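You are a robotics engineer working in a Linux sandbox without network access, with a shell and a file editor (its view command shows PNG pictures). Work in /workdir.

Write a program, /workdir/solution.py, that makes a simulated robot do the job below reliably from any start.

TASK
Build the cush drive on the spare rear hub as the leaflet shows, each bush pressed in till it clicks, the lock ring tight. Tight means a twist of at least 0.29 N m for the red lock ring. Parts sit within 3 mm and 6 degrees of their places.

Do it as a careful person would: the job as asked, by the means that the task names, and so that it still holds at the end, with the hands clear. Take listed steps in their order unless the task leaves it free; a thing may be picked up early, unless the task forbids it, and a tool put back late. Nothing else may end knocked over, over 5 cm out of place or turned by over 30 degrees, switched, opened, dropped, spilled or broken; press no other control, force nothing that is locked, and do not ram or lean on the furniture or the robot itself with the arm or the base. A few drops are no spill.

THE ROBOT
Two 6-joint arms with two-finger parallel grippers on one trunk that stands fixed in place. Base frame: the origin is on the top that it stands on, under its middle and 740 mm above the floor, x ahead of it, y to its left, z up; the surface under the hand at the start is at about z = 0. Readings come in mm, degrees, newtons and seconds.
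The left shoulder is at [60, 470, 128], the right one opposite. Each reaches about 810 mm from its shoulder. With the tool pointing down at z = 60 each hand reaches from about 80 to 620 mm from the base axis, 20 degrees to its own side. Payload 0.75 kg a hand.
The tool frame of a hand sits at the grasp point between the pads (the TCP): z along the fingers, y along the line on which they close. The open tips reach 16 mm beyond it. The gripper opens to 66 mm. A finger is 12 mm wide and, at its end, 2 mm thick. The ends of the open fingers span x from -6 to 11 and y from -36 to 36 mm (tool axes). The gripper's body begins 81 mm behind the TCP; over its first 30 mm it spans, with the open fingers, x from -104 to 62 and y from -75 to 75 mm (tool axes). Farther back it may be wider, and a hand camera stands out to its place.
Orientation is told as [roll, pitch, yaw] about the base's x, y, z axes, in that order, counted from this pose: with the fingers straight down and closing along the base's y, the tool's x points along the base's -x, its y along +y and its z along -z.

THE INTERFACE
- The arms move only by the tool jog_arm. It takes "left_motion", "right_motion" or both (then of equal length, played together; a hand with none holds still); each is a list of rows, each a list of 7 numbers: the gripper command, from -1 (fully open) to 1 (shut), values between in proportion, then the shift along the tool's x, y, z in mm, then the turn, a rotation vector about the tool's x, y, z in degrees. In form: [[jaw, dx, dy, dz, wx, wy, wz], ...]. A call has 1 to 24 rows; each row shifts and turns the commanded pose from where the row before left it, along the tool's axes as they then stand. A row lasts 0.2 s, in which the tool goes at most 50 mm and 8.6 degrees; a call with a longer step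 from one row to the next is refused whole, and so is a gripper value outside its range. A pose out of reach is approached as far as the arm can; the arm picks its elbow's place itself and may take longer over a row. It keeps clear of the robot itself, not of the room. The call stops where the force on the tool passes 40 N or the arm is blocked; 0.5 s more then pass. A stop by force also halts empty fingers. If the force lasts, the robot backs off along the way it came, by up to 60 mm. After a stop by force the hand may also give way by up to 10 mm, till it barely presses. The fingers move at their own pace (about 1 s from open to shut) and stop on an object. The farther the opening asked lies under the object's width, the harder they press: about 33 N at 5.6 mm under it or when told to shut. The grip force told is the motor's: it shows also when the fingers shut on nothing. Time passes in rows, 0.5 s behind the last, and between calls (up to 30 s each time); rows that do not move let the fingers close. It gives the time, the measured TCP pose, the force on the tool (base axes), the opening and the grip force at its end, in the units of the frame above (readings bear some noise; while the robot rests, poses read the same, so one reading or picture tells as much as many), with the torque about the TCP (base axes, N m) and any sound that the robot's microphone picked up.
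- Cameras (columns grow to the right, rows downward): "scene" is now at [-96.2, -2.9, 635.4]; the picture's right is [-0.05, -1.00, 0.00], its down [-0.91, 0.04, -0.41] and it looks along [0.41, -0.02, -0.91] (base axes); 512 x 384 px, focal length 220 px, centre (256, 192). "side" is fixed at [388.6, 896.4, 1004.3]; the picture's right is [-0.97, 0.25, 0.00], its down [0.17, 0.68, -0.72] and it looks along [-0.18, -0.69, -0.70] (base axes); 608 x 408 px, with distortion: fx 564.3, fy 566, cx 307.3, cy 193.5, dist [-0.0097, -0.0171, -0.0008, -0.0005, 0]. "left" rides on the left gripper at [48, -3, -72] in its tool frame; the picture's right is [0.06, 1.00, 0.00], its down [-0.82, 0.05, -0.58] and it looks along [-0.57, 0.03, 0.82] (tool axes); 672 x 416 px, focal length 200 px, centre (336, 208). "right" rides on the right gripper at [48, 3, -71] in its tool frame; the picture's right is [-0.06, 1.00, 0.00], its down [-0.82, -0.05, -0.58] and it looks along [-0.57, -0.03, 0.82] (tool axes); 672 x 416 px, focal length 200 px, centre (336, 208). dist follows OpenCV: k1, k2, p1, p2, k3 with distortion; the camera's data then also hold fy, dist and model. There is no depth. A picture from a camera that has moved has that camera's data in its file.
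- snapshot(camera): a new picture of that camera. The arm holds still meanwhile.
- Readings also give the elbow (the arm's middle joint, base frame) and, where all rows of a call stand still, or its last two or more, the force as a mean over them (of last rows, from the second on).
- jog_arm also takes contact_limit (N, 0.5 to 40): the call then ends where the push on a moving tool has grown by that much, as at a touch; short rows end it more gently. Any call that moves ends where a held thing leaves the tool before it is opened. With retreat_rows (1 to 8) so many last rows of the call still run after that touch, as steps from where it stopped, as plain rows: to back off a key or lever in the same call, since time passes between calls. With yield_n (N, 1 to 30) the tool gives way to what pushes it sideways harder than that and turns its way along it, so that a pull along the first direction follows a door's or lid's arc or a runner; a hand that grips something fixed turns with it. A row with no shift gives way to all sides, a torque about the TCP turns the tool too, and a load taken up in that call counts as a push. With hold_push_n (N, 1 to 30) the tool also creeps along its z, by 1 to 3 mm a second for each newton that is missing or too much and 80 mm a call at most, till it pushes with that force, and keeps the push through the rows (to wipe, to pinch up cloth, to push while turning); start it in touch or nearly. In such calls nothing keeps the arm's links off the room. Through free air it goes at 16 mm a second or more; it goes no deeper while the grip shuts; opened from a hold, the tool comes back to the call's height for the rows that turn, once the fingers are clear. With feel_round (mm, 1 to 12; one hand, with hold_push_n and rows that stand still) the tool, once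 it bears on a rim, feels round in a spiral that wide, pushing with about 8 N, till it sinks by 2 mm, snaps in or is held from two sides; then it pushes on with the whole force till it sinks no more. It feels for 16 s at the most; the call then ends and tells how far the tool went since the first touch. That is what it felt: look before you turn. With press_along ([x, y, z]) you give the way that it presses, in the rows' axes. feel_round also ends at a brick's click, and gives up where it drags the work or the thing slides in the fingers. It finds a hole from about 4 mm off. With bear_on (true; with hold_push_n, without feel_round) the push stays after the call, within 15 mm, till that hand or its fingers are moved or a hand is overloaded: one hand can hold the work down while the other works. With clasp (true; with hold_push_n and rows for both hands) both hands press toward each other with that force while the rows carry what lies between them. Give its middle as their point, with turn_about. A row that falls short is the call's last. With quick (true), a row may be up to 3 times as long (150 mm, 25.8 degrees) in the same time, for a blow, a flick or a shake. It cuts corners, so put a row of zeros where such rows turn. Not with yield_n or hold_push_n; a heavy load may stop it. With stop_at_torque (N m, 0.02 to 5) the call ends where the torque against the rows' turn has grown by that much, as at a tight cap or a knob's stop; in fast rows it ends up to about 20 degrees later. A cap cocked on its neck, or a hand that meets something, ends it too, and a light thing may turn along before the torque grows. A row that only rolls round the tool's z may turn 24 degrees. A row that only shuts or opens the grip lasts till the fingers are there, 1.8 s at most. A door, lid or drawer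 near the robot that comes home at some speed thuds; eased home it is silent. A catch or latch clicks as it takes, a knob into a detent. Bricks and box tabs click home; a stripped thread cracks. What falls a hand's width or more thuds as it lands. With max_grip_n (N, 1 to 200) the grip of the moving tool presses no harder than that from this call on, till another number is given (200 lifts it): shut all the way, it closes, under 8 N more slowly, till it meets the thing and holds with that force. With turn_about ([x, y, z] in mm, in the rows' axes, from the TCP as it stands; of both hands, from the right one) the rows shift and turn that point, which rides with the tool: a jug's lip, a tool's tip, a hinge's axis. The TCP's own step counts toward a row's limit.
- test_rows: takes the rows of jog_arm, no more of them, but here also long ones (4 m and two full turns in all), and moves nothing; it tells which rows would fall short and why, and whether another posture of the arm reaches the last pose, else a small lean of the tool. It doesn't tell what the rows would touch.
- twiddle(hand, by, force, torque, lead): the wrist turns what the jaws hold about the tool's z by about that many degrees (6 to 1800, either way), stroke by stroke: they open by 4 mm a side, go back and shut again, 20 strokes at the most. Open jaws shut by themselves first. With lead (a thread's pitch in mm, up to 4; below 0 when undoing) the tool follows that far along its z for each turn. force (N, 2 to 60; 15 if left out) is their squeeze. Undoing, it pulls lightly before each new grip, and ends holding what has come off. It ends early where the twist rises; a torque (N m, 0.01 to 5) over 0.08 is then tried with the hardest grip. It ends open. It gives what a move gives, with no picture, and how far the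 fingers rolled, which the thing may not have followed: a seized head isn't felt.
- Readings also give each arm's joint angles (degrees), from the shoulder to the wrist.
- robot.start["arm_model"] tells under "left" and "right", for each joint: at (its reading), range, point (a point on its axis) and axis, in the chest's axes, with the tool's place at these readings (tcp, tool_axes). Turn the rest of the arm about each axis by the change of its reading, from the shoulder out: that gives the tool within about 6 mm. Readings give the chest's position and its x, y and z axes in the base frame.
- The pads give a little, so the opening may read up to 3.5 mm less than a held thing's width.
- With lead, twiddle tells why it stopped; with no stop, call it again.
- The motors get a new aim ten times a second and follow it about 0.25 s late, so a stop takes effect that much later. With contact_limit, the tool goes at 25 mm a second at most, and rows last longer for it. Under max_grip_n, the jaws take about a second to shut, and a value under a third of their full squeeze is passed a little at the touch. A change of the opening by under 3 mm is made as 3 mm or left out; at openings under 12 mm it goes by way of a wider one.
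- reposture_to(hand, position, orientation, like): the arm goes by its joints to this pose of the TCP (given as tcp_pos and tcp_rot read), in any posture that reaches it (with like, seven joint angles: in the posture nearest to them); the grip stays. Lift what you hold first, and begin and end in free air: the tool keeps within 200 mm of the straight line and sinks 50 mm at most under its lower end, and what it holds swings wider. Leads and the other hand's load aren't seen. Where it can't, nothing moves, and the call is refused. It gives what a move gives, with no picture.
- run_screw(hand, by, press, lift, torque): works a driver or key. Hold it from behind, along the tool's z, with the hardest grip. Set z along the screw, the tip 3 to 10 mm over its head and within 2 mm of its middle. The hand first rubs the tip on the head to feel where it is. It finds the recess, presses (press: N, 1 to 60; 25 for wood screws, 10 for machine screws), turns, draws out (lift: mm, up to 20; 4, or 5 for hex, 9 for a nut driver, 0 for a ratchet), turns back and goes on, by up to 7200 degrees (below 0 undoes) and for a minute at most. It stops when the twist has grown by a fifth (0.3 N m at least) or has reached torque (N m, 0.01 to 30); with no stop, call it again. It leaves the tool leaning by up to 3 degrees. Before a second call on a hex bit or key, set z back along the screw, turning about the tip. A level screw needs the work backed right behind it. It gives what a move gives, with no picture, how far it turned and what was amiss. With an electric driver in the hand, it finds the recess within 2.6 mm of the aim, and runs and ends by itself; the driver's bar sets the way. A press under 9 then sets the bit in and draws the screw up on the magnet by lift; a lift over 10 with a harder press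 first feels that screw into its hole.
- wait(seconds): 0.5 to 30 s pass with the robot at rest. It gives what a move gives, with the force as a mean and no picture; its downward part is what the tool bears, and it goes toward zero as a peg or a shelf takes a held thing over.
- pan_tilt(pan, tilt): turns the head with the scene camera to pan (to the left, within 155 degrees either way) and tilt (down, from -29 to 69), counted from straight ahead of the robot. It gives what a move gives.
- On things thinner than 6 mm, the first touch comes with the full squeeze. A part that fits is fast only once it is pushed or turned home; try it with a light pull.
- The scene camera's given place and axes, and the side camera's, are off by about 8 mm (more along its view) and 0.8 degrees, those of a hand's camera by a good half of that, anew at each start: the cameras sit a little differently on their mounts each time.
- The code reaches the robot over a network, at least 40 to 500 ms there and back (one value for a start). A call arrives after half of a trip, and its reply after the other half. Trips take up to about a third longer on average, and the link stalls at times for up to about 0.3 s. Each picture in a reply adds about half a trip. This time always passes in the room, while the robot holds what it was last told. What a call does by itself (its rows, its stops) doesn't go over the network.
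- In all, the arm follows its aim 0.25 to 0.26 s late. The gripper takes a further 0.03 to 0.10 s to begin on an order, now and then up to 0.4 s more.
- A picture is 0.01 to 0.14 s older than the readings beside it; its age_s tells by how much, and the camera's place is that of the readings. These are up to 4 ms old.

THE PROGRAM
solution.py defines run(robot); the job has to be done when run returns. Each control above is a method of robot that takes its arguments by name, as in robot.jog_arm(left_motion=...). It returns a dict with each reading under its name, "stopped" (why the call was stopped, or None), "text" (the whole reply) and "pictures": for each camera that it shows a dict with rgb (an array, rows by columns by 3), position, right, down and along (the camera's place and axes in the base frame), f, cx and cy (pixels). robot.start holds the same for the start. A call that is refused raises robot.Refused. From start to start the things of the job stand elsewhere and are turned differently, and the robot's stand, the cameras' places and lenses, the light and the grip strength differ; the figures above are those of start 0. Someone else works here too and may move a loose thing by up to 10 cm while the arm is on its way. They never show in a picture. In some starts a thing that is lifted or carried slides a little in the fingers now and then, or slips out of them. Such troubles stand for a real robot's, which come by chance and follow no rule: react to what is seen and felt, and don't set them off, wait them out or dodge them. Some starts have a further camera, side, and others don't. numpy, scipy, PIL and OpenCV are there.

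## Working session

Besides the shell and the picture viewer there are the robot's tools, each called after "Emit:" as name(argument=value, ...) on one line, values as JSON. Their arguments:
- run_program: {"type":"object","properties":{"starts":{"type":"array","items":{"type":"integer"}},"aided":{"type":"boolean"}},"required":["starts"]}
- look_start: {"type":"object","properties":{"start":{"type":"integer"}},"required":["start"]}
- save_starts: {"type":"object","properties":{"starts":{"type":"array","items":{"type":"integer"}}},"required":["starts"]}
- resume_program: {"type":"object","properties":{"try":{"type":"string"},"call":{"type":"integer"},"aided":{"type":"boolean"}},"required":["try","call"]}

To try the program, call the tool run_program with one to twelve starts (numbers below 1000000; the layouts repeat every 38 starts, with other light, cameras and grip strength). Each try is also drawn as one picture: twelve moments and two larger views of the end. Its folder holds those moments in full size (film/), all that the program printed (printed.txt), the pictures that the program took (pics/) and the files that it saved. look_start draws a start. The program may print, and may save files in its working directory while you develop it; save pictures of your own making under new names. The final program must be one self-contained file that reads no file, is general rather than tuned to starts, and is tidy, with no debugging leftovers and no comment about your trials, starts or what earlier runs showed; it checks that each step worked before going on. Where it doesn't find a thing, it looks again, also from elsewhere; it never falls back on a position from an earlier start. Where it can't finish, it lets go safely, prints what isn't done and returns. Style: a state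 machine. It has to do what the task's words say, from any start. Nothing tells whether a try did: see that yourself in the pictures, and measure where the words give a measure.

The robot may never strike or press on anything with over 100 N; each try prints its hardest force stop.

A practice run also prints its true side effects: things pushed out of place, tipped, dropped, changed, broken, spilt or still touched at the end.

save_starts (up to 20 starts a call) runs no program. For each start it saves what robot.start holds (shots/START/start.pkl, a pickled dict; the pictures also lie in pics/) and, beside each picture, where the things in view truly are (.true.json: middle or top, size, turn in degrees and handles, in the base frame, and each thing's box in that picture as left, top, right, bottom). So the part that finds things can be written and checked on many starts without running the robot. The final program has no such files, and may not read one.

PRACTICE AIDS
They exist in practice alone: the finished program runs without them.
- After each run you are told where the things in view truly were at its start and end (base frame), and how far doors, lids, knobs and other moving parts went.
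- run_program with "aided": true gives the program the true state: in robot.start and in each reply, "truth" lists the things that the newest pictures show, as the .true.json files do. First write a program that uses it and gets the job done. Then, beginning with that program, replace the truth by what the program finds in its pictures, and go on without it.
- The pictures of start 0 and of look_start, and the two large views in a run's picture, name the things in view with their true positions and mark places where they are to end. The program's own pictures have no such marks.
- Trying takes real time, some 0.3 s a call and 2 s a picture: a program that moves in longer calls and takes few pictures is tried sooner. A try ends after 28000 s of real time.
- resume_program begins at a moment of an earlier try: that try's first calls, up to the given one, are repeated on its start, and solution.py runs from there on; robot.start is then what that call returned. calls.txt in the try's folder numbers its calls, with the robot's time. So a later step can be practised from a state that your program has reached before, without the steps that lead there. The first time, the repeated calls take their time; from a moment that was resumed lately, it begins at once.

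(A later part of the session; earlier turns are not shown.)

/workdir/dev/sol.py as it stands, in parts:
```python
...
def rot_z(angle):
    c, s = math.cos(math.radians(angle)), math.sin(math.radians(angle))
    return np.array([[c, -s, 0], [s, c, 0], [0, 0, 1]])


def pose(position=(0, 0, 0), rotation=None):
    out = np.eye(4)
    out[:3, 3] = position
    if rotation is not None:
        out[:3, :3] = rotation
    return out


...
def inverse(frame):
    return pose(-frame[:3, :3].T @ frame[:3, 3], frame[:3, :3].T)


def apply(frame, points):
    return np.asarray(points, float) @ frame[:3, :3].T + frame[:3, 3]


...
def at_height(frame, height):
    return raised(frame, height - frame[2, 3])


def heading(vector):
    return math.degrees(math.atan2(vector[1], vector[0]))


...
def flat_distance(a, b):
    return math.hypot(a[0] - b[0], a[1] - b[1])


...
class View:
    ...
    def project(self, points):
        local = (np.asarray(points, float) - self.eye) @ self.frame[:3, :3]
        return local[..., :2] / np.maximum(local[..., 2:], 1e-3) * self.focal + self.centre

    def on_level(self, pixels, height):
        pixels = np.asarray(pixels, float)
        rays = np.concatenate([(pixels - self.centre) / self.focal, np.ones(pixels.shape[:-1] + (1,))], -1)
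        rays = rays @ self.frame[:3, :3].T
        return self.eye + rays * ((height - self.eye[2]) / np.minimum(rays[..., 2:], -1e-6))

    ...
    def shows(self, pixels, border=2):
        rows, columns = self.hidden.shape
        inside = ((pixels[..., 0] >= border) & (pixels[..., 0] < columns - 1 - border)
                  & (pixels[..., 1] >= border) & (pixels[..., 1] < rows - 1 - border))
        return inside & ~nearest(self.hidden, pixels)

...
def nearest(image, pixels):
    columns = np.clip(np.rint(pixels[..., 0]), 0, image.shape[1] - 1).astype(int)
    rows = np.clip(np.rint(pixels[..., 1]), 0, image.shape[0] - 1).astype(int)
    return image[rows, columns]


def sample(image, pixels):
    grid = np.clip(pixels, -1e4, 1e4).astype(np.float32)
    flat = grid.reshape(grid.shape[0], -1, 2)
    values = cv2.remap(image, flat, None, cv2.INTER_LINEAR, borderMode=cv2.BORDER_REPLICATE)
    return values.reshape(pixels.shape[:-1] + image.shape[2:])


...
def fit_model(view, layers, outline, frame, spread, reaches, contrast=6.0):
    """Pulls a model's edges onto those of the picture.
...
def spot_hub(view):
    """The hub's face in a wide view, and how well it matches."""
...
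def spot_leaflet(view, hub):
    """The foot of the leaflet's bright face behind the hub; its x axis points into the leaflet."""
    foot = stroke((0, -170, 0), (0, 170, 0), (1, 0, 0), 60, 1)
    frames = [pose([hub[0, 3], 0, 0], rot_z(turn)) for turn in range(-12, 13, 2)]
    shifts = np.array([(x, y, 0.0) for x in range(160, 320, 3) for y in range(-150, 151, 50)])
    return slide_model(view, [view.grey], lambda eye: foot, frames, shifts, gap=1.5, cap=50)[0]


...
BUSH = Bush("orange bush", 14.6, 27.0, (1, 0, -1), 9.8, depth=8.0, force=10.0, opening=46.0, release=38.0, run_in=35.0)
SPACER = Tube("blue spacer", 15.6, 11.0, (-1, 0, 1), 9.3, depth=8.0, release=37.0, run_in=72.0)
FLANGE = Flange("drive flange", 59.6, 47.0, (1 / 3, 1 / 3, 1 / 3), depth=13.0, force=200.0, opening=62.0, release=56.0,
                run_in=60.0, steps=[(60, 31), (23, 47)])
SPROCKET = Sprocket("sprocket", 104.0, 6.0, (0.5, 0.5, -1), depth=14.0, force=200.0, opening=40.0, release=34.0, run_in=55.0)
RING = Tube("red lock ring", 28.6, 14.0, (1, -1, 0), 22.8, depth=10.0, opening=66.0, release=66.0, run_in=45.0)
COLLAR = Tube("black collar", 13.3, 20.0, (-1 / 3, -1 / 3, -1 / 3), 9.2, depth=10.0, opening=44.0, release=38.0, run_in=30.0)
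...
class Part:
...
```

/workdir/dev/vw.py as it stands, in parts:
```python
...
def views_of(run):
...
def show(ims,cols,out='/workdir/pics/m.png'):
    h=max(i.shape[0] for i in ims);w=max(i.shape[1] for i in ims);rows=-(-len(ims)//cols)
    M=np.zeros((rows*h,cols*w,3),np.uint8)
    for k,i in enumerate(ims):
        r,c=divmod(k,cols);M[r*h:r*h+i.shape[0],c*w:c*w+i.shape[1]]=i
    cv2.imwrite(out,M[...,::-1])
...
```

Emit:
run_program(starts=[0,1,3,5,7,9,12,14,16,18,21,26], aided=true)

```text
start 0: the program ran to its end; ended at 86 s after 55 calls; force stops 0; side effects: none; picture: runs/026_start0/film.png
truly, at the start (base frame, mm): blue inner spacer middle [140.0, 146.0, 6.0], turned -68.0 degrees; five-pin drive flange middle [24.0, 228.0, 24.0], turned 78.0 degrees; quick-change sprocket middle [283.0, -255.0, 23.0], turned -93.0 degrees; black axle collar middle [100.0, -159.0, 10.0], turned -33.0 degrees; orange cush bush middle [113.0, 81.0, 14.0], turned -37.0 degrees; orange cush bush middle [302.0, 179.0, 14.0], turned -173.0 degrees; orange cush bush middle [416.0, 35.0, 14.0], turned 44.0 degrees; orange cush bush middle [123.0, 9.0, 14.0], turned -33.0 degrees; orange cush bush middle [218.0, 229.0, 14.0], turned -53.0 degrees; red lock ring middle [402.0, -84.0, 7.0], turned 152.0 degrees; black sprocket rest middle [283.0, -255.0, 10.0], turned -103.0 degrees; cush drive leaflet middle [574.0, 62.0, 133.0], turned -91.0 degrees
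truly, at the end (base frame, mm): blue inner spacer middle [140.0, 146.0, 6.0], turned -68.0 degrees; five-pin drive flange middle [24.0, 228.0, 24.0], turned 78.0 degrees; quick-change sprocket middle [283.0, -255.0, 23.0], turned -93.0 degrees; black axle collar middle [100.0, -159.0, 10.0], turned -33.0 degrees; orange cush bush middle [113.0, 81.0, 14.0], turned -37.0 degrees; orange cush bush middle [302.0, 179.0, 14.0], turned -173.0 degrees; orange cush bush middle [416.0, 35.0, 14.0], turned 44.0 degrees; orange cush bush middle [123.0, 9.0, 14.0], turned -33.0 degrees; orange cush bush middle [218.0, 229.0, 14.0], turned -53.0 degrees; red lock ring middle [402.0, -84.0, 7.0], turned 152.0 degrees; black sprocket rest middle [283.0, -255.0, 10.0], turned -103.0 degrees; steel drip pan middle [463.0, -474.0, 10.0], turned -91.0 degrees; steel drip pan middle [472.0, 486.0, 10.0], turned -91.0 degrees; awning hub grease tin middle [518.0, -480.0, 34.0], turned -91.0 degrees; awning contact spray can middle [638.0, -476.0, 107.0], turned -91.0 degrees; awning chain lube can middle [647.0, 484.0, 107.0], turned -91.0 degrees
worst 1.5

start 1: the program ran to its end; ended at 89 s after 55 calls; force stops 0; side effects: none; picture: runs/026_start1/film.png
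truly, at the start (base frame, mm): blue inner spacer middle [196.0, 211.0, 6.0], turned 50.0 degrees; five-pin drive flange middle [433.0, -36.0, 24.0], turned 60.0 degrees; quick-change sprocket middle [330.0, -256.0, 23.0], turned -80.0 degrees; black axle collar middle [141.0, 33.0, 10.0], turned 161.0 degrees; orange cush bush middle [429.0, 75.0, 14.0], turned 58.0 degrees; orange cush bush middle [286.0, 179.0, 14.0], turned -180.0 degrees; orange cush bush middle [79.0, 179.0, 14.0], turned -96.0 degrees; orange cush bush middle [374.0, 152.0, 14.0], turned 112.0 degrees; orange cush bush middle [475.0, 291.0, 14.0], turned -172.0 degrees; red lock ring middle [64.0, -116.0, 7.0], turned -54.0 degrees; black sprocket rest middle [330.0, -256.0, 10.0], turned -90.0 degrees; cush drive leaflet middle [620.0, -116.0, 133.0], turned -97.0 degrees; steel drip pan middle [530.0, 420.0, 10.0], turned -97.0 degrees
truly, at the end (base frame, mm): blue inner spacer middle [196.0, 211.0, 6.0], turned 50.0 degrees; five-pin drive flange middle [433.0, -36.0, 24.0], turned 60.0 degrees; quick-change sprocket middle [330.0, -256.0, 23.0], turned -80.0 degrees; black axle collar middle [141.0, 33.0, 10.0], turned 161.0 degrees; orange cush bush middle [429.0, 75.0, 14.0], turned 58.0 degrees; orange cush bush middle [286.0, 179.0, 14.0], turned -180.0 degrees; orange cush bush middle [79.0, 179.0, 14.0], turned -96.0 degrees; orange cush bush middle [374.0, 152.0, 14.0], turned 112.0 degrees; orange cush bush middle [475.0, 291.0, 14.0], turned -172.0 degrees; red lock ring middle [64.0, -116.0, 7.0], turned -54.0 degrees; black sprocket rest middle [330.0, -256.0, 10.0], turned -90.0 degrees; steel drip pan middle [416.0, -533.0, 10.0], turned -97.0 degrees; awning hub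 grease tin middle [470.0, -544.0, 34.0], turned -97.0 degrees; steel drip pan middle [530.0, 420.0, 10.0], turned -97.0 degrees; awning contact spray can middle [590.0, -554.0, 107.0], turned -97.0 degrees; awning chain lube can middle [703.0, 400.0, 107.0], turned -97.0 degrees
worst 1.6

start 3: the program ran to its end; ended at 78 s after 55 calls; force stops 0; side effects: none; picture: runs/026_start3/film.png
truly, at the start (base frame, mm): blue inner spacer middle [207.0, 269.0, 6.0], turned -51.0 degrees; five-pin drive flange middle [331.0, 186.0, 24.0], turned -95.0 degrees; quick-change sprocket middle [360.0, -312.0, 23.0], turned -91.0 degrees; black axle collar middle [78.0, -147.0, 10.0], turned 96.0 degrees; orange cush bush middle [465.0, 227.0, 14.0], turned -144.0 degrees; orange cush bush middle [35.0, 200.0, 14.0], turned 163.0 degrees; orange cush bush middle [409.0, 73.0, 14.0], turned -149.0 degrees; orange cush bush middle [128.0, 72.0, 14.0], turned 16.0 degrees; orange cush bush middle [213.0, 165.0, 14.0], turned -38.0 degrees; red lock ring middle [473.0, -31.0, 7.0], turned 22.0 degrees; black sprocket rest middle [360.0, -312.0, 10.0], turned -101.0 degrees; steel drip pan middle [521.0, 430.0, 10.0], turned -96.0 degrees; cush drive leaflet middle [639.0, 19.0, 133.0], turned -95.0 degrees; awning chain lube can middle [695.0, 413.0, 107.0], turned -96.0 degrees
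truly, at the end (base frame, mm): blue inner spacer middle [207.0, 269.0, 6.0], turned -51.0 degrees; five-pin drive flange middle [331.0, 186.0, 24.0], turned -95.0 degrees; quick-change sprocket middle [360.0, -312.0, 23.0], turned -91.0 degrees; black axle collar middle [78.0, -147.0, 10.0], turned 96.0 degrees; orange cush bush middle [465.0, 227.0, 14.0], turned -144.0 degrees; orange cush bush middle [35.0, 200.0, 14.0], turned 163.0 degrees; orange cush bush middle [409.0, 73.0, 14.0], turned -149.0 degrees; orange cush bush middle [128.0, 72.0, 14.0], turned 16.0 degrees; orange cush bush middle [213.0, 165.0, 14.0], turned -38.0 degrees; red lock ring middle [473.0, -31.0, 7.0], turned 22.0 degrees; black sprocket rest middle [360.0, -312.0, 10.0], turned -101.0 degrees; steel drip pan middle [428.0, -526.0, 10.0], turned -96.0 degrees; awning hub grease tin middle [483.0, -536.0, 34.0], turned -96.0 degrees; steel drip pan middle [521.0, 430.0, 10.0], turned -96.0 degrees; awning contact spray can middle [602.0, -543.0, 107.0], turned -96.0 degrees; awning chain lube can middle [695.0, 413.0, 107.0], turned -96.0 degrees
worst 2.2

start 5: the program ran to its end; ended at 88 s after 55 calls; force stops 0; side effects: none; picture: runs/026_start5/film.png
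truly, at the start (base frame, mm): blue inner spacer middle [401.0, 293.0, 6.0], turned 49.0 degrees; five-pin drive flange middle [325.0, 170.0, 24.0], turned -68.0 degrees; quick-change sprocket middle [360.0, -201.0, 23.0], turned -82.0 degrees; black axle collar middle [314.0, -374.0, 10.0], turned 67.0 degrees; orange cush bush middle [443.0, 89.0, 14.0], turned -68.0 degrees; orange cush bush middle [400.0, -1.0, 14.0], turned 66.0 degrees; orange cush bush middle [118.0, 25.0, 14.0], turned -135.0 degrees; orange cush bush middle [142.0, -159.0, 14.0], turned 38.0 degrees; orange cush bush middle [156.0, 92.0, 14.0], turned -84.0 degrees; red lock ring middle [139.0, -257.0, 7.0], turned 160.0 degrees; black sprocket rest middle [360.0, -201.0, 10.0], turned -92.0 degrees; cush drive leaflet middle [617.0, 75.0, 133.0], turned -91.0 degrees; steel drip pan middle [460.0, 437.0, 10.0], turned -91.0 degrees
truly, at the end (base frame, mm): blue inner spacer middle [401.0, 293.0, 6.0], turned 49.0 degrees; five-pin drive flange middle [325.0, 170.0, 24.0], turned -68.0 degrees; quick-change sprocket middle [360.0, -201.0, 23.0], turned -82.0 degrees; black axle collar middle [314.0, -374.0, 10.0], turned 67.0 degrees; orange cush bush middle [443.0, 89.0, 14.0], turned -68.0 degrees; orange cush bush middle [400.0, -1.0, 14.0], turned 66.0 degrees; orange cush bush middle [118.0, 25.0, 14.0], turned -135.0 degrees; orange cush bush middle [142.0, -159.0, 14.0], turned 38.0 degrees; orange cush bush middle [156.0, 92.0, 14.0], turned -84.0 degrees; red lock ring middle [139.0, -257.0, 7.0], turned 160.0 degrees; steel drip pan middle [460.0, 437.0, 10.0], turned -91.0 degrees; steel drip pan middle [448.0, -523.0, 10.0], turned -91.0 degrees; awning hub grease tin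 middle [503.0, -528.0, 34.0], turned -91.0 degrees; black sprocket rest middle [360.0, -201.0, 10.0], turned -92.0 degrees; awning chain lube can middle [635.0, 435.0, 107.0], turned -91.0 degrees; awning contact spray can middle [623.0, -525.0, 107.0], turned -91.0 degrees
worst 2.3

start 7: the program ran to its end; ended at 101 s after 55 calls; force stops 0; side effects: none; picture: runs/026_start7/film.png
truly, at the start (base frame, mm): blue inner spacer middle [386.0, 315.0, 6.0], turned 168.0 degrees; five-pin drive flange middle [308.0, 204.0, 24.0], turned -18.0 degrees; quick-change sprocket middle [347.0, -196.0, 23.0], turned -88.0 degrees; black axle collar middle [124.0, -149.0, 10.0], turned 96.0 degrees; orange cush bush middle [94.0, -17.0, 14.0], turned -139.0 degrees; orange cush bush middle [106.0, 229.0, 14.0], turned -103.0 degrees; orange cush bush middle [161.0, 147.0, 14.0], turned -11.0 degrees; orange cush bush middle [489.0, 5.0, 14.0], turned 26.0 degrees; orange cush bush middle [167.0, 258.0, 14.0], turned -151.0 degrees; red lock ring middle [200.0, -139.0, 7.0], turned 86.0 degrees; steel drip pan middle [454.0, -484.0, 10.0], turned -93.0 degrees; awning hub grease tin middle [509.0, -493.0, 34.0], turned -93.0 degrees; awning contact spray can middle [629.0, -495.0, 107.0], turned -93.0 degrees; black sprocket rest middle [347.0, -196.0, 10.0], turned -98.0 degrees
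truly, at the end (base frame, mm): blue inner spacer middle [386.0, 315.0, 6.0], turned 168.0 degrees; five-pin drive flange middle [308.0, 204.0, 24.0], turned -18.0 degrees; quick-change sprocket middle [347.0, -196.0, 23.0], turned -88.0 degrees; black axle collar middle [124.0, -149.0, 10.0], turned 96.0 degrees; orange cush bush middle [94.0, -17.0, 14.0], turned -139.0 degrees; orange cush bush middle [106.0, 229.0, 14.0], turned -103.0 degrees; orange cush bush middle [161.0, 147.0, 14.0], turned -11.0 degrees; orange cush bush middle [489.0, 5.0, 14.0], turned 26.0 degrees; orange cush bush middle [167.0, 258.0, 14.0], turned -151.0 degrees; red lock ring middle [200.0, -139.0, 7.0], turned 86.0 degrees; steel drip pan middle [454.0, -484.0, 10.0], turned -93.0 degrees; awning hub grease tin middle [509.0, -493.0, 34.0], turned -93.0 degrees; black sprocket rest middle [347.0, -196.0, 10.0], turned -98.0 degrees; steel drip pan middle [512.0, 474.0, 10.0], turned -93.0 degrees; awning contact spray can middle [629.0, -495.0, 107.0], turned -93.0 degrees; awning chain lube can middle [687.0, 463.0, 107.0], turned -93.0 degrees
worst 2.0

start 9: the program ran to its end; ended at 88 s after 55 calls; force stops 0; side effects: none; picture: runs/026_start9/film.png
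truly, at the start (base frame, mm): blue inner spacer middle [101.0, 190.0, 6.0], turned 64.0 degrees; five-pin drive flange middle [282.0, 307.0, 24.0], turned 73.0 degrees; quick-change sprocket middle [318.0, -259.0, 23.0], turned -98.0 degrees; black axle collar middle [410.0, -118.0, 10.0], turned -127.0 degrees; orange cush bush middle [118.0, 41.0, 14.0], turned -163.0 degrees; orange cush bush middle [416.0, 102.0, 14.0], turned -141.0 degrees; orange cush bush middle [468.0, 207.0, 14.0], turned 62.0 degrees; orange cush bush middle [427.0, -14.0, 14.0], turned 53.0 degrees; orange cush bush middle [162.0, 119.0, 14.0], turned 47.0 degrees; red lock ring middle [167.0, -140.0, 7.0], turned -18.0 degrees; black sprocket rest middle [318.0, -259.0, 10.0], turned -108.0 degrees; cush drive leaflet middle [618.0, 1.0, 133.0], turned -94.0 degrees
truly, at the end (base frame, mm): blue inner spacer middle [101.0, 190.0, 6.0], turned 64.0 degrees; five-pin drive flange middle [282.0, 307.0, 24.0], turned 73.0 degrees; quick-change sprocket middle [318.0, -259.0, 23.0], turned -98.0 degrees; black axle collar middle [410.0, -118.0, 10.0], turned -127.0 degrees; orange cush bush middle [118.0, 41.0, 14.0], turned -163.0 degrees; orange cush bush middle [416.0, 102.0, 14.0], turned -141.0 degrees; orange cush bush middle [468.0, 207.0, 14.0], turned 62.0 degrees; orange cush bush middle [427.0, -14.0, 14.0], turned 53.0 degrees; orange cush bush middle [162.0, 119.0, 14.0], turned 47.0 degrees; red lock ring middle [167.0, -140.0, 7.0], turned -18.0 degrees; black sprocket rest middle [318.0, -259.0, 10.0], turned -108.0 degrees; steel drip pan middle [425.0, -504.0, 10.0], turned -95.0 degrees; awning hub grease tin middle [479.0, -514.0, 34.0], turned -95.0 degrees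; steel drip pan middle [516.0, 452.0, 10.0], turned -95.0 degrees; awning contact spray can middle [599.0, -520.0, 107.0], turned -95.0 degrees; awning chain lube can middle [690.0, 435.0, 107.0], turned -95.0 degrees
worst 1.8

start 12: the program ran to its end; ended at 80 s after 55 calls; force stops 0; side effects: none; picture: runs/026_start12/film.png
truly, at the start (base frame, mm): blue inner spacer middle [213.0, 242.0, 6.0], turned -18.0 degrees; five-pin drive flange middle [342.0, 247.0, 24.0], turned 135.0 degrees; quick-change sprocket middle [359.0, -166.0, 23.0], turned -83.0 degrees; black axle collar middle [46.0, -251.0, 10.0], turned 147.0 degrees; orange cush bush middle [401.0, 106.0, 14.0], turned 95.0 degrees; orange cush bush middle [188.0, -102.0, 14.0], turned 54.0 degrees; orange cush bush middle [274.0, 130.0, 14.0], turned -49.0 degrees; orange cush bush middle [146.0, 95.0, 14.0], turned 133.0 degrees; orange cush bush middle [136.0, 28.0, 14.0], turned 113.0 degrees; red lock ring middle [241.0, -340.0, 7.0], turned 58.0 degrees; black sprocket rest middle [359.0, -166.0, 10.0], turned -93.0 degrees; cush drive leaflet middle [625.0, 50.0, 133.0], turned -97.0 degrees
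truly, at the end (base frame, mm): blue inner spacer middle [213.0, 242.0, 6.0], turned -18.0 degrees; five-pin drive flange middle [342.0, 247.0, 24.0], turned 135.0 degrees; quick-change sprocket middle [359.0, -166.0, 23.0], turned -83.0 degrees; black axle collar middle [46.0, -251.0, 10.0], turned 147.0 degrees; orange cush bush middle [401.0, 106.0, 14.0], turned 95.0 degrees; orange cush bush middle [188.0, -102.0, 14.0], turned 54.0 degrees; orange cush bush middle [274.0, 130.0, 14.0], turned -49.0 degrees; orange cush bush middle [146.0, 95.0, 14.0], turned 133.0 degrees; orange cush bush middle [136.0, 28.0, 14.0], turned 113.0 degrees; red lock ring middle [241.0, -340.0, 7.0], turned 58.0 degrees; steel drip pan middle [459.0, -481.0, 10.0], turned -92.0 degrees; awning hub grease tin middle [513.0, -488.0, 34.0], turned -92.0 degrees; steel drip pan middle [492.0, 478.0, 10.0], turned -92.0 degrees; black sprocket rest middle [359.0, -166.0, 10.0], turned -93.0 degrees; awning contact spray can middle [633.0, -487.0, 107.0], turned -92.0 degrees; awning chain lube can middle [667.0, 472.0, 107.0], turned -92.0 degrees
worst 1.8

start 14: the program ran to its end; ended at 94 s after 55 calls; force stops 0; side effects: none; picture: runs/026_start14/film.png
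truly, at the start (base frame, mm): blue inner spacer middle [108.0, -41.0, 6.0], turned 60.0 degrees; five-pin drive flange middle [347.0, 159.0, 24.0], turned -166.0 degrees; quick-change sprocket middle [318.0, -316.0, 23.0], turned -68.0 degrees; black axle collar middle [16.0, -279.0, 10.0], turned -112.0 degrees; orange cush bush middle [131.0, -154.0, 14.0], turned 98.0 degrees; orange cush bush middle [419.0, -56.0, 14.0], turned -7.0 degrees; orange cush bush middle [187.0, 98.0, 14.0], turned -61.0 degrees; orange cush bush middle [186.0, 218.0, 14.0], turned -128.0 degrees; orange cush bush middle [396.0, 3.0, 14.0], turned 157.0 degrees; red lock ring middle [188.0, -325.0, 7.0], turned -174.0 degrees; awning chain lube can middle [599.0, 426.0, 107.0], turned -88.0 degrees; steel drip pan middle [424.0, 422.0, 10.0], turned -88.0 degrees; black sprocket rest middle [318.0, -316.0, 10.0], turned -78.0 degrees; cush drive leaflet middle [591.0, -55.0, 133.0], turned -86.0 degrees
truly, at the end (base frame, mm): blue inner spacer middle [108.0, -41.0, 6.0], turned 60.0 degrees; five-pin drive flange middle [347.0, 159.0, 24.0], turned -166.0 degrees; quick-change sprocket middle [318.0, -316.0, 23.0], turned -68.0 degrees; black axle collar middle [16.0, -279.0, 10.0], turned -112.0 degrees; orange cush bush middle [131.0, -154.0, 14.0], turned 98.0 degrees; orange cush bush middle [419.0, -56.0, 14.0], turned -7.0 degrees; orange cush bush middle [187.0, 98.0, 14.0], turned -61.0 degrees; orange cush bush middle [186.0, 218.0, 14.0], turned -128.0 degrees; orange cush bush middle [396.0, 3.0, 14.0], turned 157.0 degrees; red lock ring middle [188.0, -325.0, 7.0], turned -174.0 degrees; black sprocket rest middle [318.0, -316.0, 10.0], turned -78.0 degrees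; steel drip pan middle [424.0, 422.0, 10.0], turned -88.0 degrees; steel drip pan middle [451.0, -538.0, 10.0], turned -88.0 degrees; awning hub grease tin middle [506.0, -542.0, 34.0], turned -88.0 degrees; awning chain lube can middle [599.0, 426.0, 107.0], turned -88.0 degrees; awning contact spray can middle [626.0, -533.0, 107.0], turned -88.0 degrees
worst 1.6

start 16: the program ran to its end; ended at 73 s after 55 calls; force stops 0; side effects: none; picture: runs/026_start16/film.png
truly, at the start (base frame, mm): blue inner spacer middle [373.0, 196.0, 6.0], turned 32.0 degrees; five-pin drive flange middle [355.0, 308.0, 24.0], turned -90.0 degrees; quick-change sprocket middle [336.0, -188.0, 23.0], turned -99.0 degrees; black axle collar middle [134.0, -252.0, 10.0], turned -35.0 degrees; orange cush bush middle [455.0, 286.0, 14.0], turned -31.0 degrees; orange cush bush middle [148.0, 91.0, 14.0], turned -169.0 degrees; orange cush bush middle [232.0, 298.0, 14.0], turned 156.0 degrees; orange cush bush middle [420.0, 16.0, 14.0], turned 87.0 degrees; orange cush bush middle [166.0, 227.0, 14.0], turned 168.0 degrees; red lock ring middle [176.0, -62.0, 7.0], turned -20.0 degrees; awning hub grease tin middle [477.0, -447.0, 34.0], turned -97.0 degrees; steel drip pan middle [423.0, -436.0, 10.0], turned -97.0 degrees; awning contact spray can middle [597.0, -456.0, 107.0], turned -97.0 degrees; black sprocket rest middle [336.0, -188.0, 10.0], turned -109.0 degrees
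truly, at the end (base frame, mm): blue inner spacer middle [373.0, 196.0, 6.0], turned 32.0 degrees; five-pin drive flange middle [355.0, 308.0, 24.0], turned -90.0 degrees; quick-change sprocket middle [336.0, -188.0, 23.0], turned -99.0 degrees; black axle collar middle [134.0, -252.0, 10.0], turned -35.0 degrees; orange cush bush middle [455.0, 286.0, 14.0], turned -31.0 degrees; orange cush bush middle [148.0, 91.0, 14.0], turned -169.0 degrees; orange cush bush middle [232.0, 298.0, 14.0], turned 156.0 degrees; orange cush bush middle [420.0, 16.0, 14.0], turned 87.0 degrees; orange cush bush middle [166.0, 227.0, 14.0], turned 168.0 degrees; red lock ring middle [176.0, -62.0, 7.0], turned -20.0 degrees; steel drip pan middle [423.0, -436.0, 10.0], turned -97.0 degrees; awning hub grease tin middle [477.0, -447.0, 34.0], turned -97.0 degrees; black sprocket rest middle [336.0, -188.0, 10.0], turned -109.0 degrees; awning contact spray can middle [597.0, -456.0, 107.0], turned -97.0 degrees; steel drip pan middle [534.0, 518.0, 10.0], turned -97.0 degrees
worst 2.0

start 18: the program ran to its end; ended at 98 s after 55 calls; force stops 0; side effects: none; picture: runs/026_start18/film.png
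truly, at the start (base frame, mm): blue inner spacer middle [173.0, 196.0, 6.0], turned -122.0 degrees; five-pin drive flange middle [393.0, 183.0, 24.0], turned 116.0 degrees; quick-change sprocket middle [365.0, -348.0, 23.0], turned -77.0 degrees; black axle collar middle [101.0, -137.0, 10.0], turned 61.0 degrees; orange cush bush middle [262.0, 39.0, 14.0], turned -103.0 degrees; orange cush bush middle [194.0, 269.0, 14.0], turned -92.0 degrees; orange cush bush middle [247.0, 183.0, 14.0], turned -90.0 degrees; orange cush bush middle [193.0, 55.0, 14.0], turned -71.0 degrees; orange cush bush middle [384.0, 45.0, 14.0], turned -10.0 degrees; red lock ring middle [443.0, -78.0, 7.0], turned 39.0 degrees; black sprocket rest middle [365.0, -348.0, 10.0], turned -87.0 degrees; cush drive leaflet middle [625.0, -112.0, 133.0], turned -95.0 degrees
truly, at the end (base frame, mm): blue inner spacer middle [173.0, 196.0, 6.0], turned -122.0 degrees; five-pin drive flange middle [393.0, 183.0, 24.0], turned 116.0 degrees; quick-change sprocket middle [365.0, -348.0, 23.0], turned -77.0 degrees; black axle collar middle [101.0, -137.0, 10.0], turned 61.0 degrees; orange cush bush middle [262.0, 39.0, 14.0], turned -103.0 degrees; orange cush bush middle [194.0, 269.0, 14.0], turned -92.0 degrees; orange cush bush middle [247.0, 183.0, 14.0], turned -90.0 degrees; orange cush bush middle [193.0, 55.0, 14.0], turned -71.0 degrees; orange cush bush middle [384.0, 45.0, 14.0], turned -10.0 degrees; red lock ring middle [443.0, -78.0, 7.0], turned 39.0 degrees; black sprocket rest middle [365.0, -348.0, 10.0], turned -87.0 degrees; steel drip pan middle [489.0, 381.0, 10.0], turned -92.0 degrees; steel drip pan middle [452.0, -578.0, 10.0], turned -92.0 degrees; awning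 hub grease tin middle [507.0, -586.0, 34.0], turned -92.0 degrees; awning contact spray can middle [627.0, -585.0, 107.0], turned -92.0 degrees; awning chain lube can middle [664.0, 374.0, 107.0], turned -92.0 degrees
worst 1.8

start 21: the program ran to its end; ended at 77 s after 55 calls; force stops 0; side effects: none; picture: runs/026_start21/film.png
truly, at the start (base frame, mm): blue inner spacer middle [3.0, 170.0, 6.0], turned 130.0 degrees; five-pin drive flange middle [367.0, 270.0, 24.0], turned 14.0 degrees; quick-change sprocket middle [361.0, -145.0, 23.0], turned -101.0 degrees; black axle collar middle [83.0, -193.0, 10.0], turned 20.0 degrees; orange cush bush middle [72.0, 340.0, 14.0], turned 177.0 degrees; orange cush bush middle [79.0, 19.0, 14.0], turned -147.0 degrees; orange cush bush middle [275.0, 171.0, 14.0], turned -178.0 degrees; orange cush bush middle [152.0, 174.0, 14.0], turned 112.0 degrees; orange cush bush middle [380.0, 74.0, 14.0], turned -135.0 degrees; red lock ring middle [182.0, -137.0, 7.0], turned 73.0 degrees; steel drip pan middle [474.0, -421.0, 10.0], turned -86.0 degrees; awning hub grease tin middle [530.0, -423.0, 34.0], turned -86.0 degrees; steel drip pan middle [413.0, 537.0, 10.0], turned -86.0 degrees; awning contact spray can middle [649.0, -410.0, 107.0], turned -86.0 degrees; awning chain lube can middle [587.0, 548.0, 107.0], turned -86.0 degrees
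truly, at the end (base frame, mm): blue inner spacer middle [3.0, 170.0, 6.0], turned 130.0 degrees; five-pin drive flange middle [367.0, 270.0, 24.0], turned 14.0 degrees; quick-change sprocket middle [361.0, -145.0, 23.0], turned -101.0 degrees; black axle collar middle [83.0, -193.0, 10.0], turned 20.0 degrees; orange cush bush middle [72.0, 340.0, 14.0], turned 177.0 degrees; orange cush bush middle [79.0, 19.0, 14.0], turned -147.0 degrees; orange cush bush middle [275.0, 171.0, 14.0], turned -178.0 degrees; orange cush bush middle [152.0, 174.0, 14.0], turned 112.0 degrees; orange cush bush middle [380.0, 74.0, 14.0], turned -135.0 degrees; red lock ring middle [182.0, -137.0, 7.0], turned 73.0 degrees; steel drip pan middle [413.0, 537.0, 10.0], turned -86.0 degrees; steel drip pan middle [474.0, -421.0, 10.0], turned -86.0 degrees; awning hub grease tin middle [530.0, -423.0, 34.0], turned -86.0 degrees; awning chain lube can middle [587.0, 548.0, 107.0], turned -86.0 degrees; black sprocket rest middle [361.0, -145.0, 10.0], turned -111.0 degrees; awning contact spray can middle [649.0, -410.0, 107.0], turned -86.0 degrees
worst 3.5

start 26: the program ran to its end; ended at 78 s after 55 calls; force stops 0; side effects: none; picture: runs/026_start26/film.png
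truly, at the start (base frame, mm): blue inner spacer middle [157.0, 99.0, 6.0], turned -3.0 degrees; five-pin drive flange middle [356.0, 245.0, 24.0], turned 96.0 degrees; quick-change sprocket middle [397.0, -159.0, 23.0], turned -77.0 degrees; black axle collar middle [107.0, -60.0, 10.0], turned -56.0 degrees; orange cush bush middle [248.0, 275.0, 14.0], turned 66.0 degrees; orange cush bush middle [406.0, 118.0, 14.0], turned 11.0 degrees; orange cush bush middle [175.0, 170.0, 14.0], turned 91.0 degrees; orange cush bush middle [357.0, 373.0, 14.0], turned 63.0 degrees; orange cush bush middle [156.0, 226.0, 14.0], turned 178.0 degrees; red lock ring middle [486.0, 83.0, 7.0], turned -169.0 degrees; steel drip pan middle [422.0, 549.0, 10.0], turned -84.0 degrees; awning chain lube can middle [596.0, 568.0, 107.0], turned -84.0 degrees; steel drip pan middle [527.0, -405.0, 10.0], turned -84.0 degrees; awning hub grease tin middle [582.0, -404.0, 34.0], turned -84.0 degrees
truly, at the end (base frame, mm): blue inner spacer middle [157.0, 99.0, 6.0], turned -3.0 degrees; five-pin drive flange middle [356.0, 245.0, 24.0], turned 96.0 degrees; quick-change sprocket middle [397.0, -159.0, 23.0], turned -77.0 degrees; black axle collar middle [107.0, -60.0, 10.0], turned -56.0 degrees; orange cush bush middle [248.0, 275.0, 14.0], turned 66.0 degrees; orange cush bush middle [406.0, 118.0, 14.0], turned 11.0 degrees; orange cush bush middle [175.0, 170.0, 14.0], turned 91.0 degrees; orange cush bush middle [357.0, 373.0, 14.0], turned 63.0 degrees; orange cush bush middle [156.0, 226.0, 14.0], turned 178.0 degrees; red lock ring middle [486.0, 83.0, 7.0], turned -169.0 degrees; steel drip pan middle [422.0, 549.0, 10.0], turned -84.0 degrees; steel drip pan middle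 [527.0, -405.0, 10.0], turned -84.0 degrees; awning chain lube can middle [596.0, 568.0, 107.0], turned -84.0 degrees; black sprocket rest middle [397.0, -159.0, 10.0], turned -87.0 degrees; awning hub grease tin middle [582.0, -404.0, 34.0], turned -84.0 degrees
worst 2.3
```

```bash
cd /workdir && export OMP_NUM_THREADS=1 && cat > dev/ds.py <<'E'
from vw import *
KINDS={'bush':BUSH,'spacer':SPACER,'flange':FLANGE,'quick':SPROCKET,'lock':RING,'collar':COLLAR}
STARTS=[0,1,3,5,7,9,12,14,16,18,21,26]
def parts_of(T):
    return [Part(k,pose([*t['centre'][:2],t['foot_top_z'][0]],rot_z(t['yaw']))) for t in T for w,k in KINDS.items() if w in t['name']]
def data(k):
    import rec
    old=glob.glob
    d=f'/workdir/runs/026_start{k}'
    glob.glob=lambda p:[d] if 'runs' in p else old(p)
    try: V,hub,C=views_of('026')
    finally: glob.glob=old
    T={}
    for c in C:
        if c[0]!='cal':
            for t in c[2].get('truth') or []: T[(t['name'],tuple(t['centre']))]=t
    return V,hub,C,list(T.values())
E
cat > dev/t31.py <<'E'
from ds import *
ims=[]
for k in (1,9,14,18):
    V,hub,C,T=data(k);n=sorted(V)
    for i in (n[0],n[9],n[-1]):
        v=V[i];im=v.rgb.copy();im[v.hidden]=im[v.hidden]//2+np.uint8([60,0,60])
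        ims.append(im if v.side=='scene' else cv2.rotate(im,cv2.ROTATE_180))
show(ims,3)
E
python3 dev/t31.py
```

```text
(no output)
```

View /workdir/pics/m.png

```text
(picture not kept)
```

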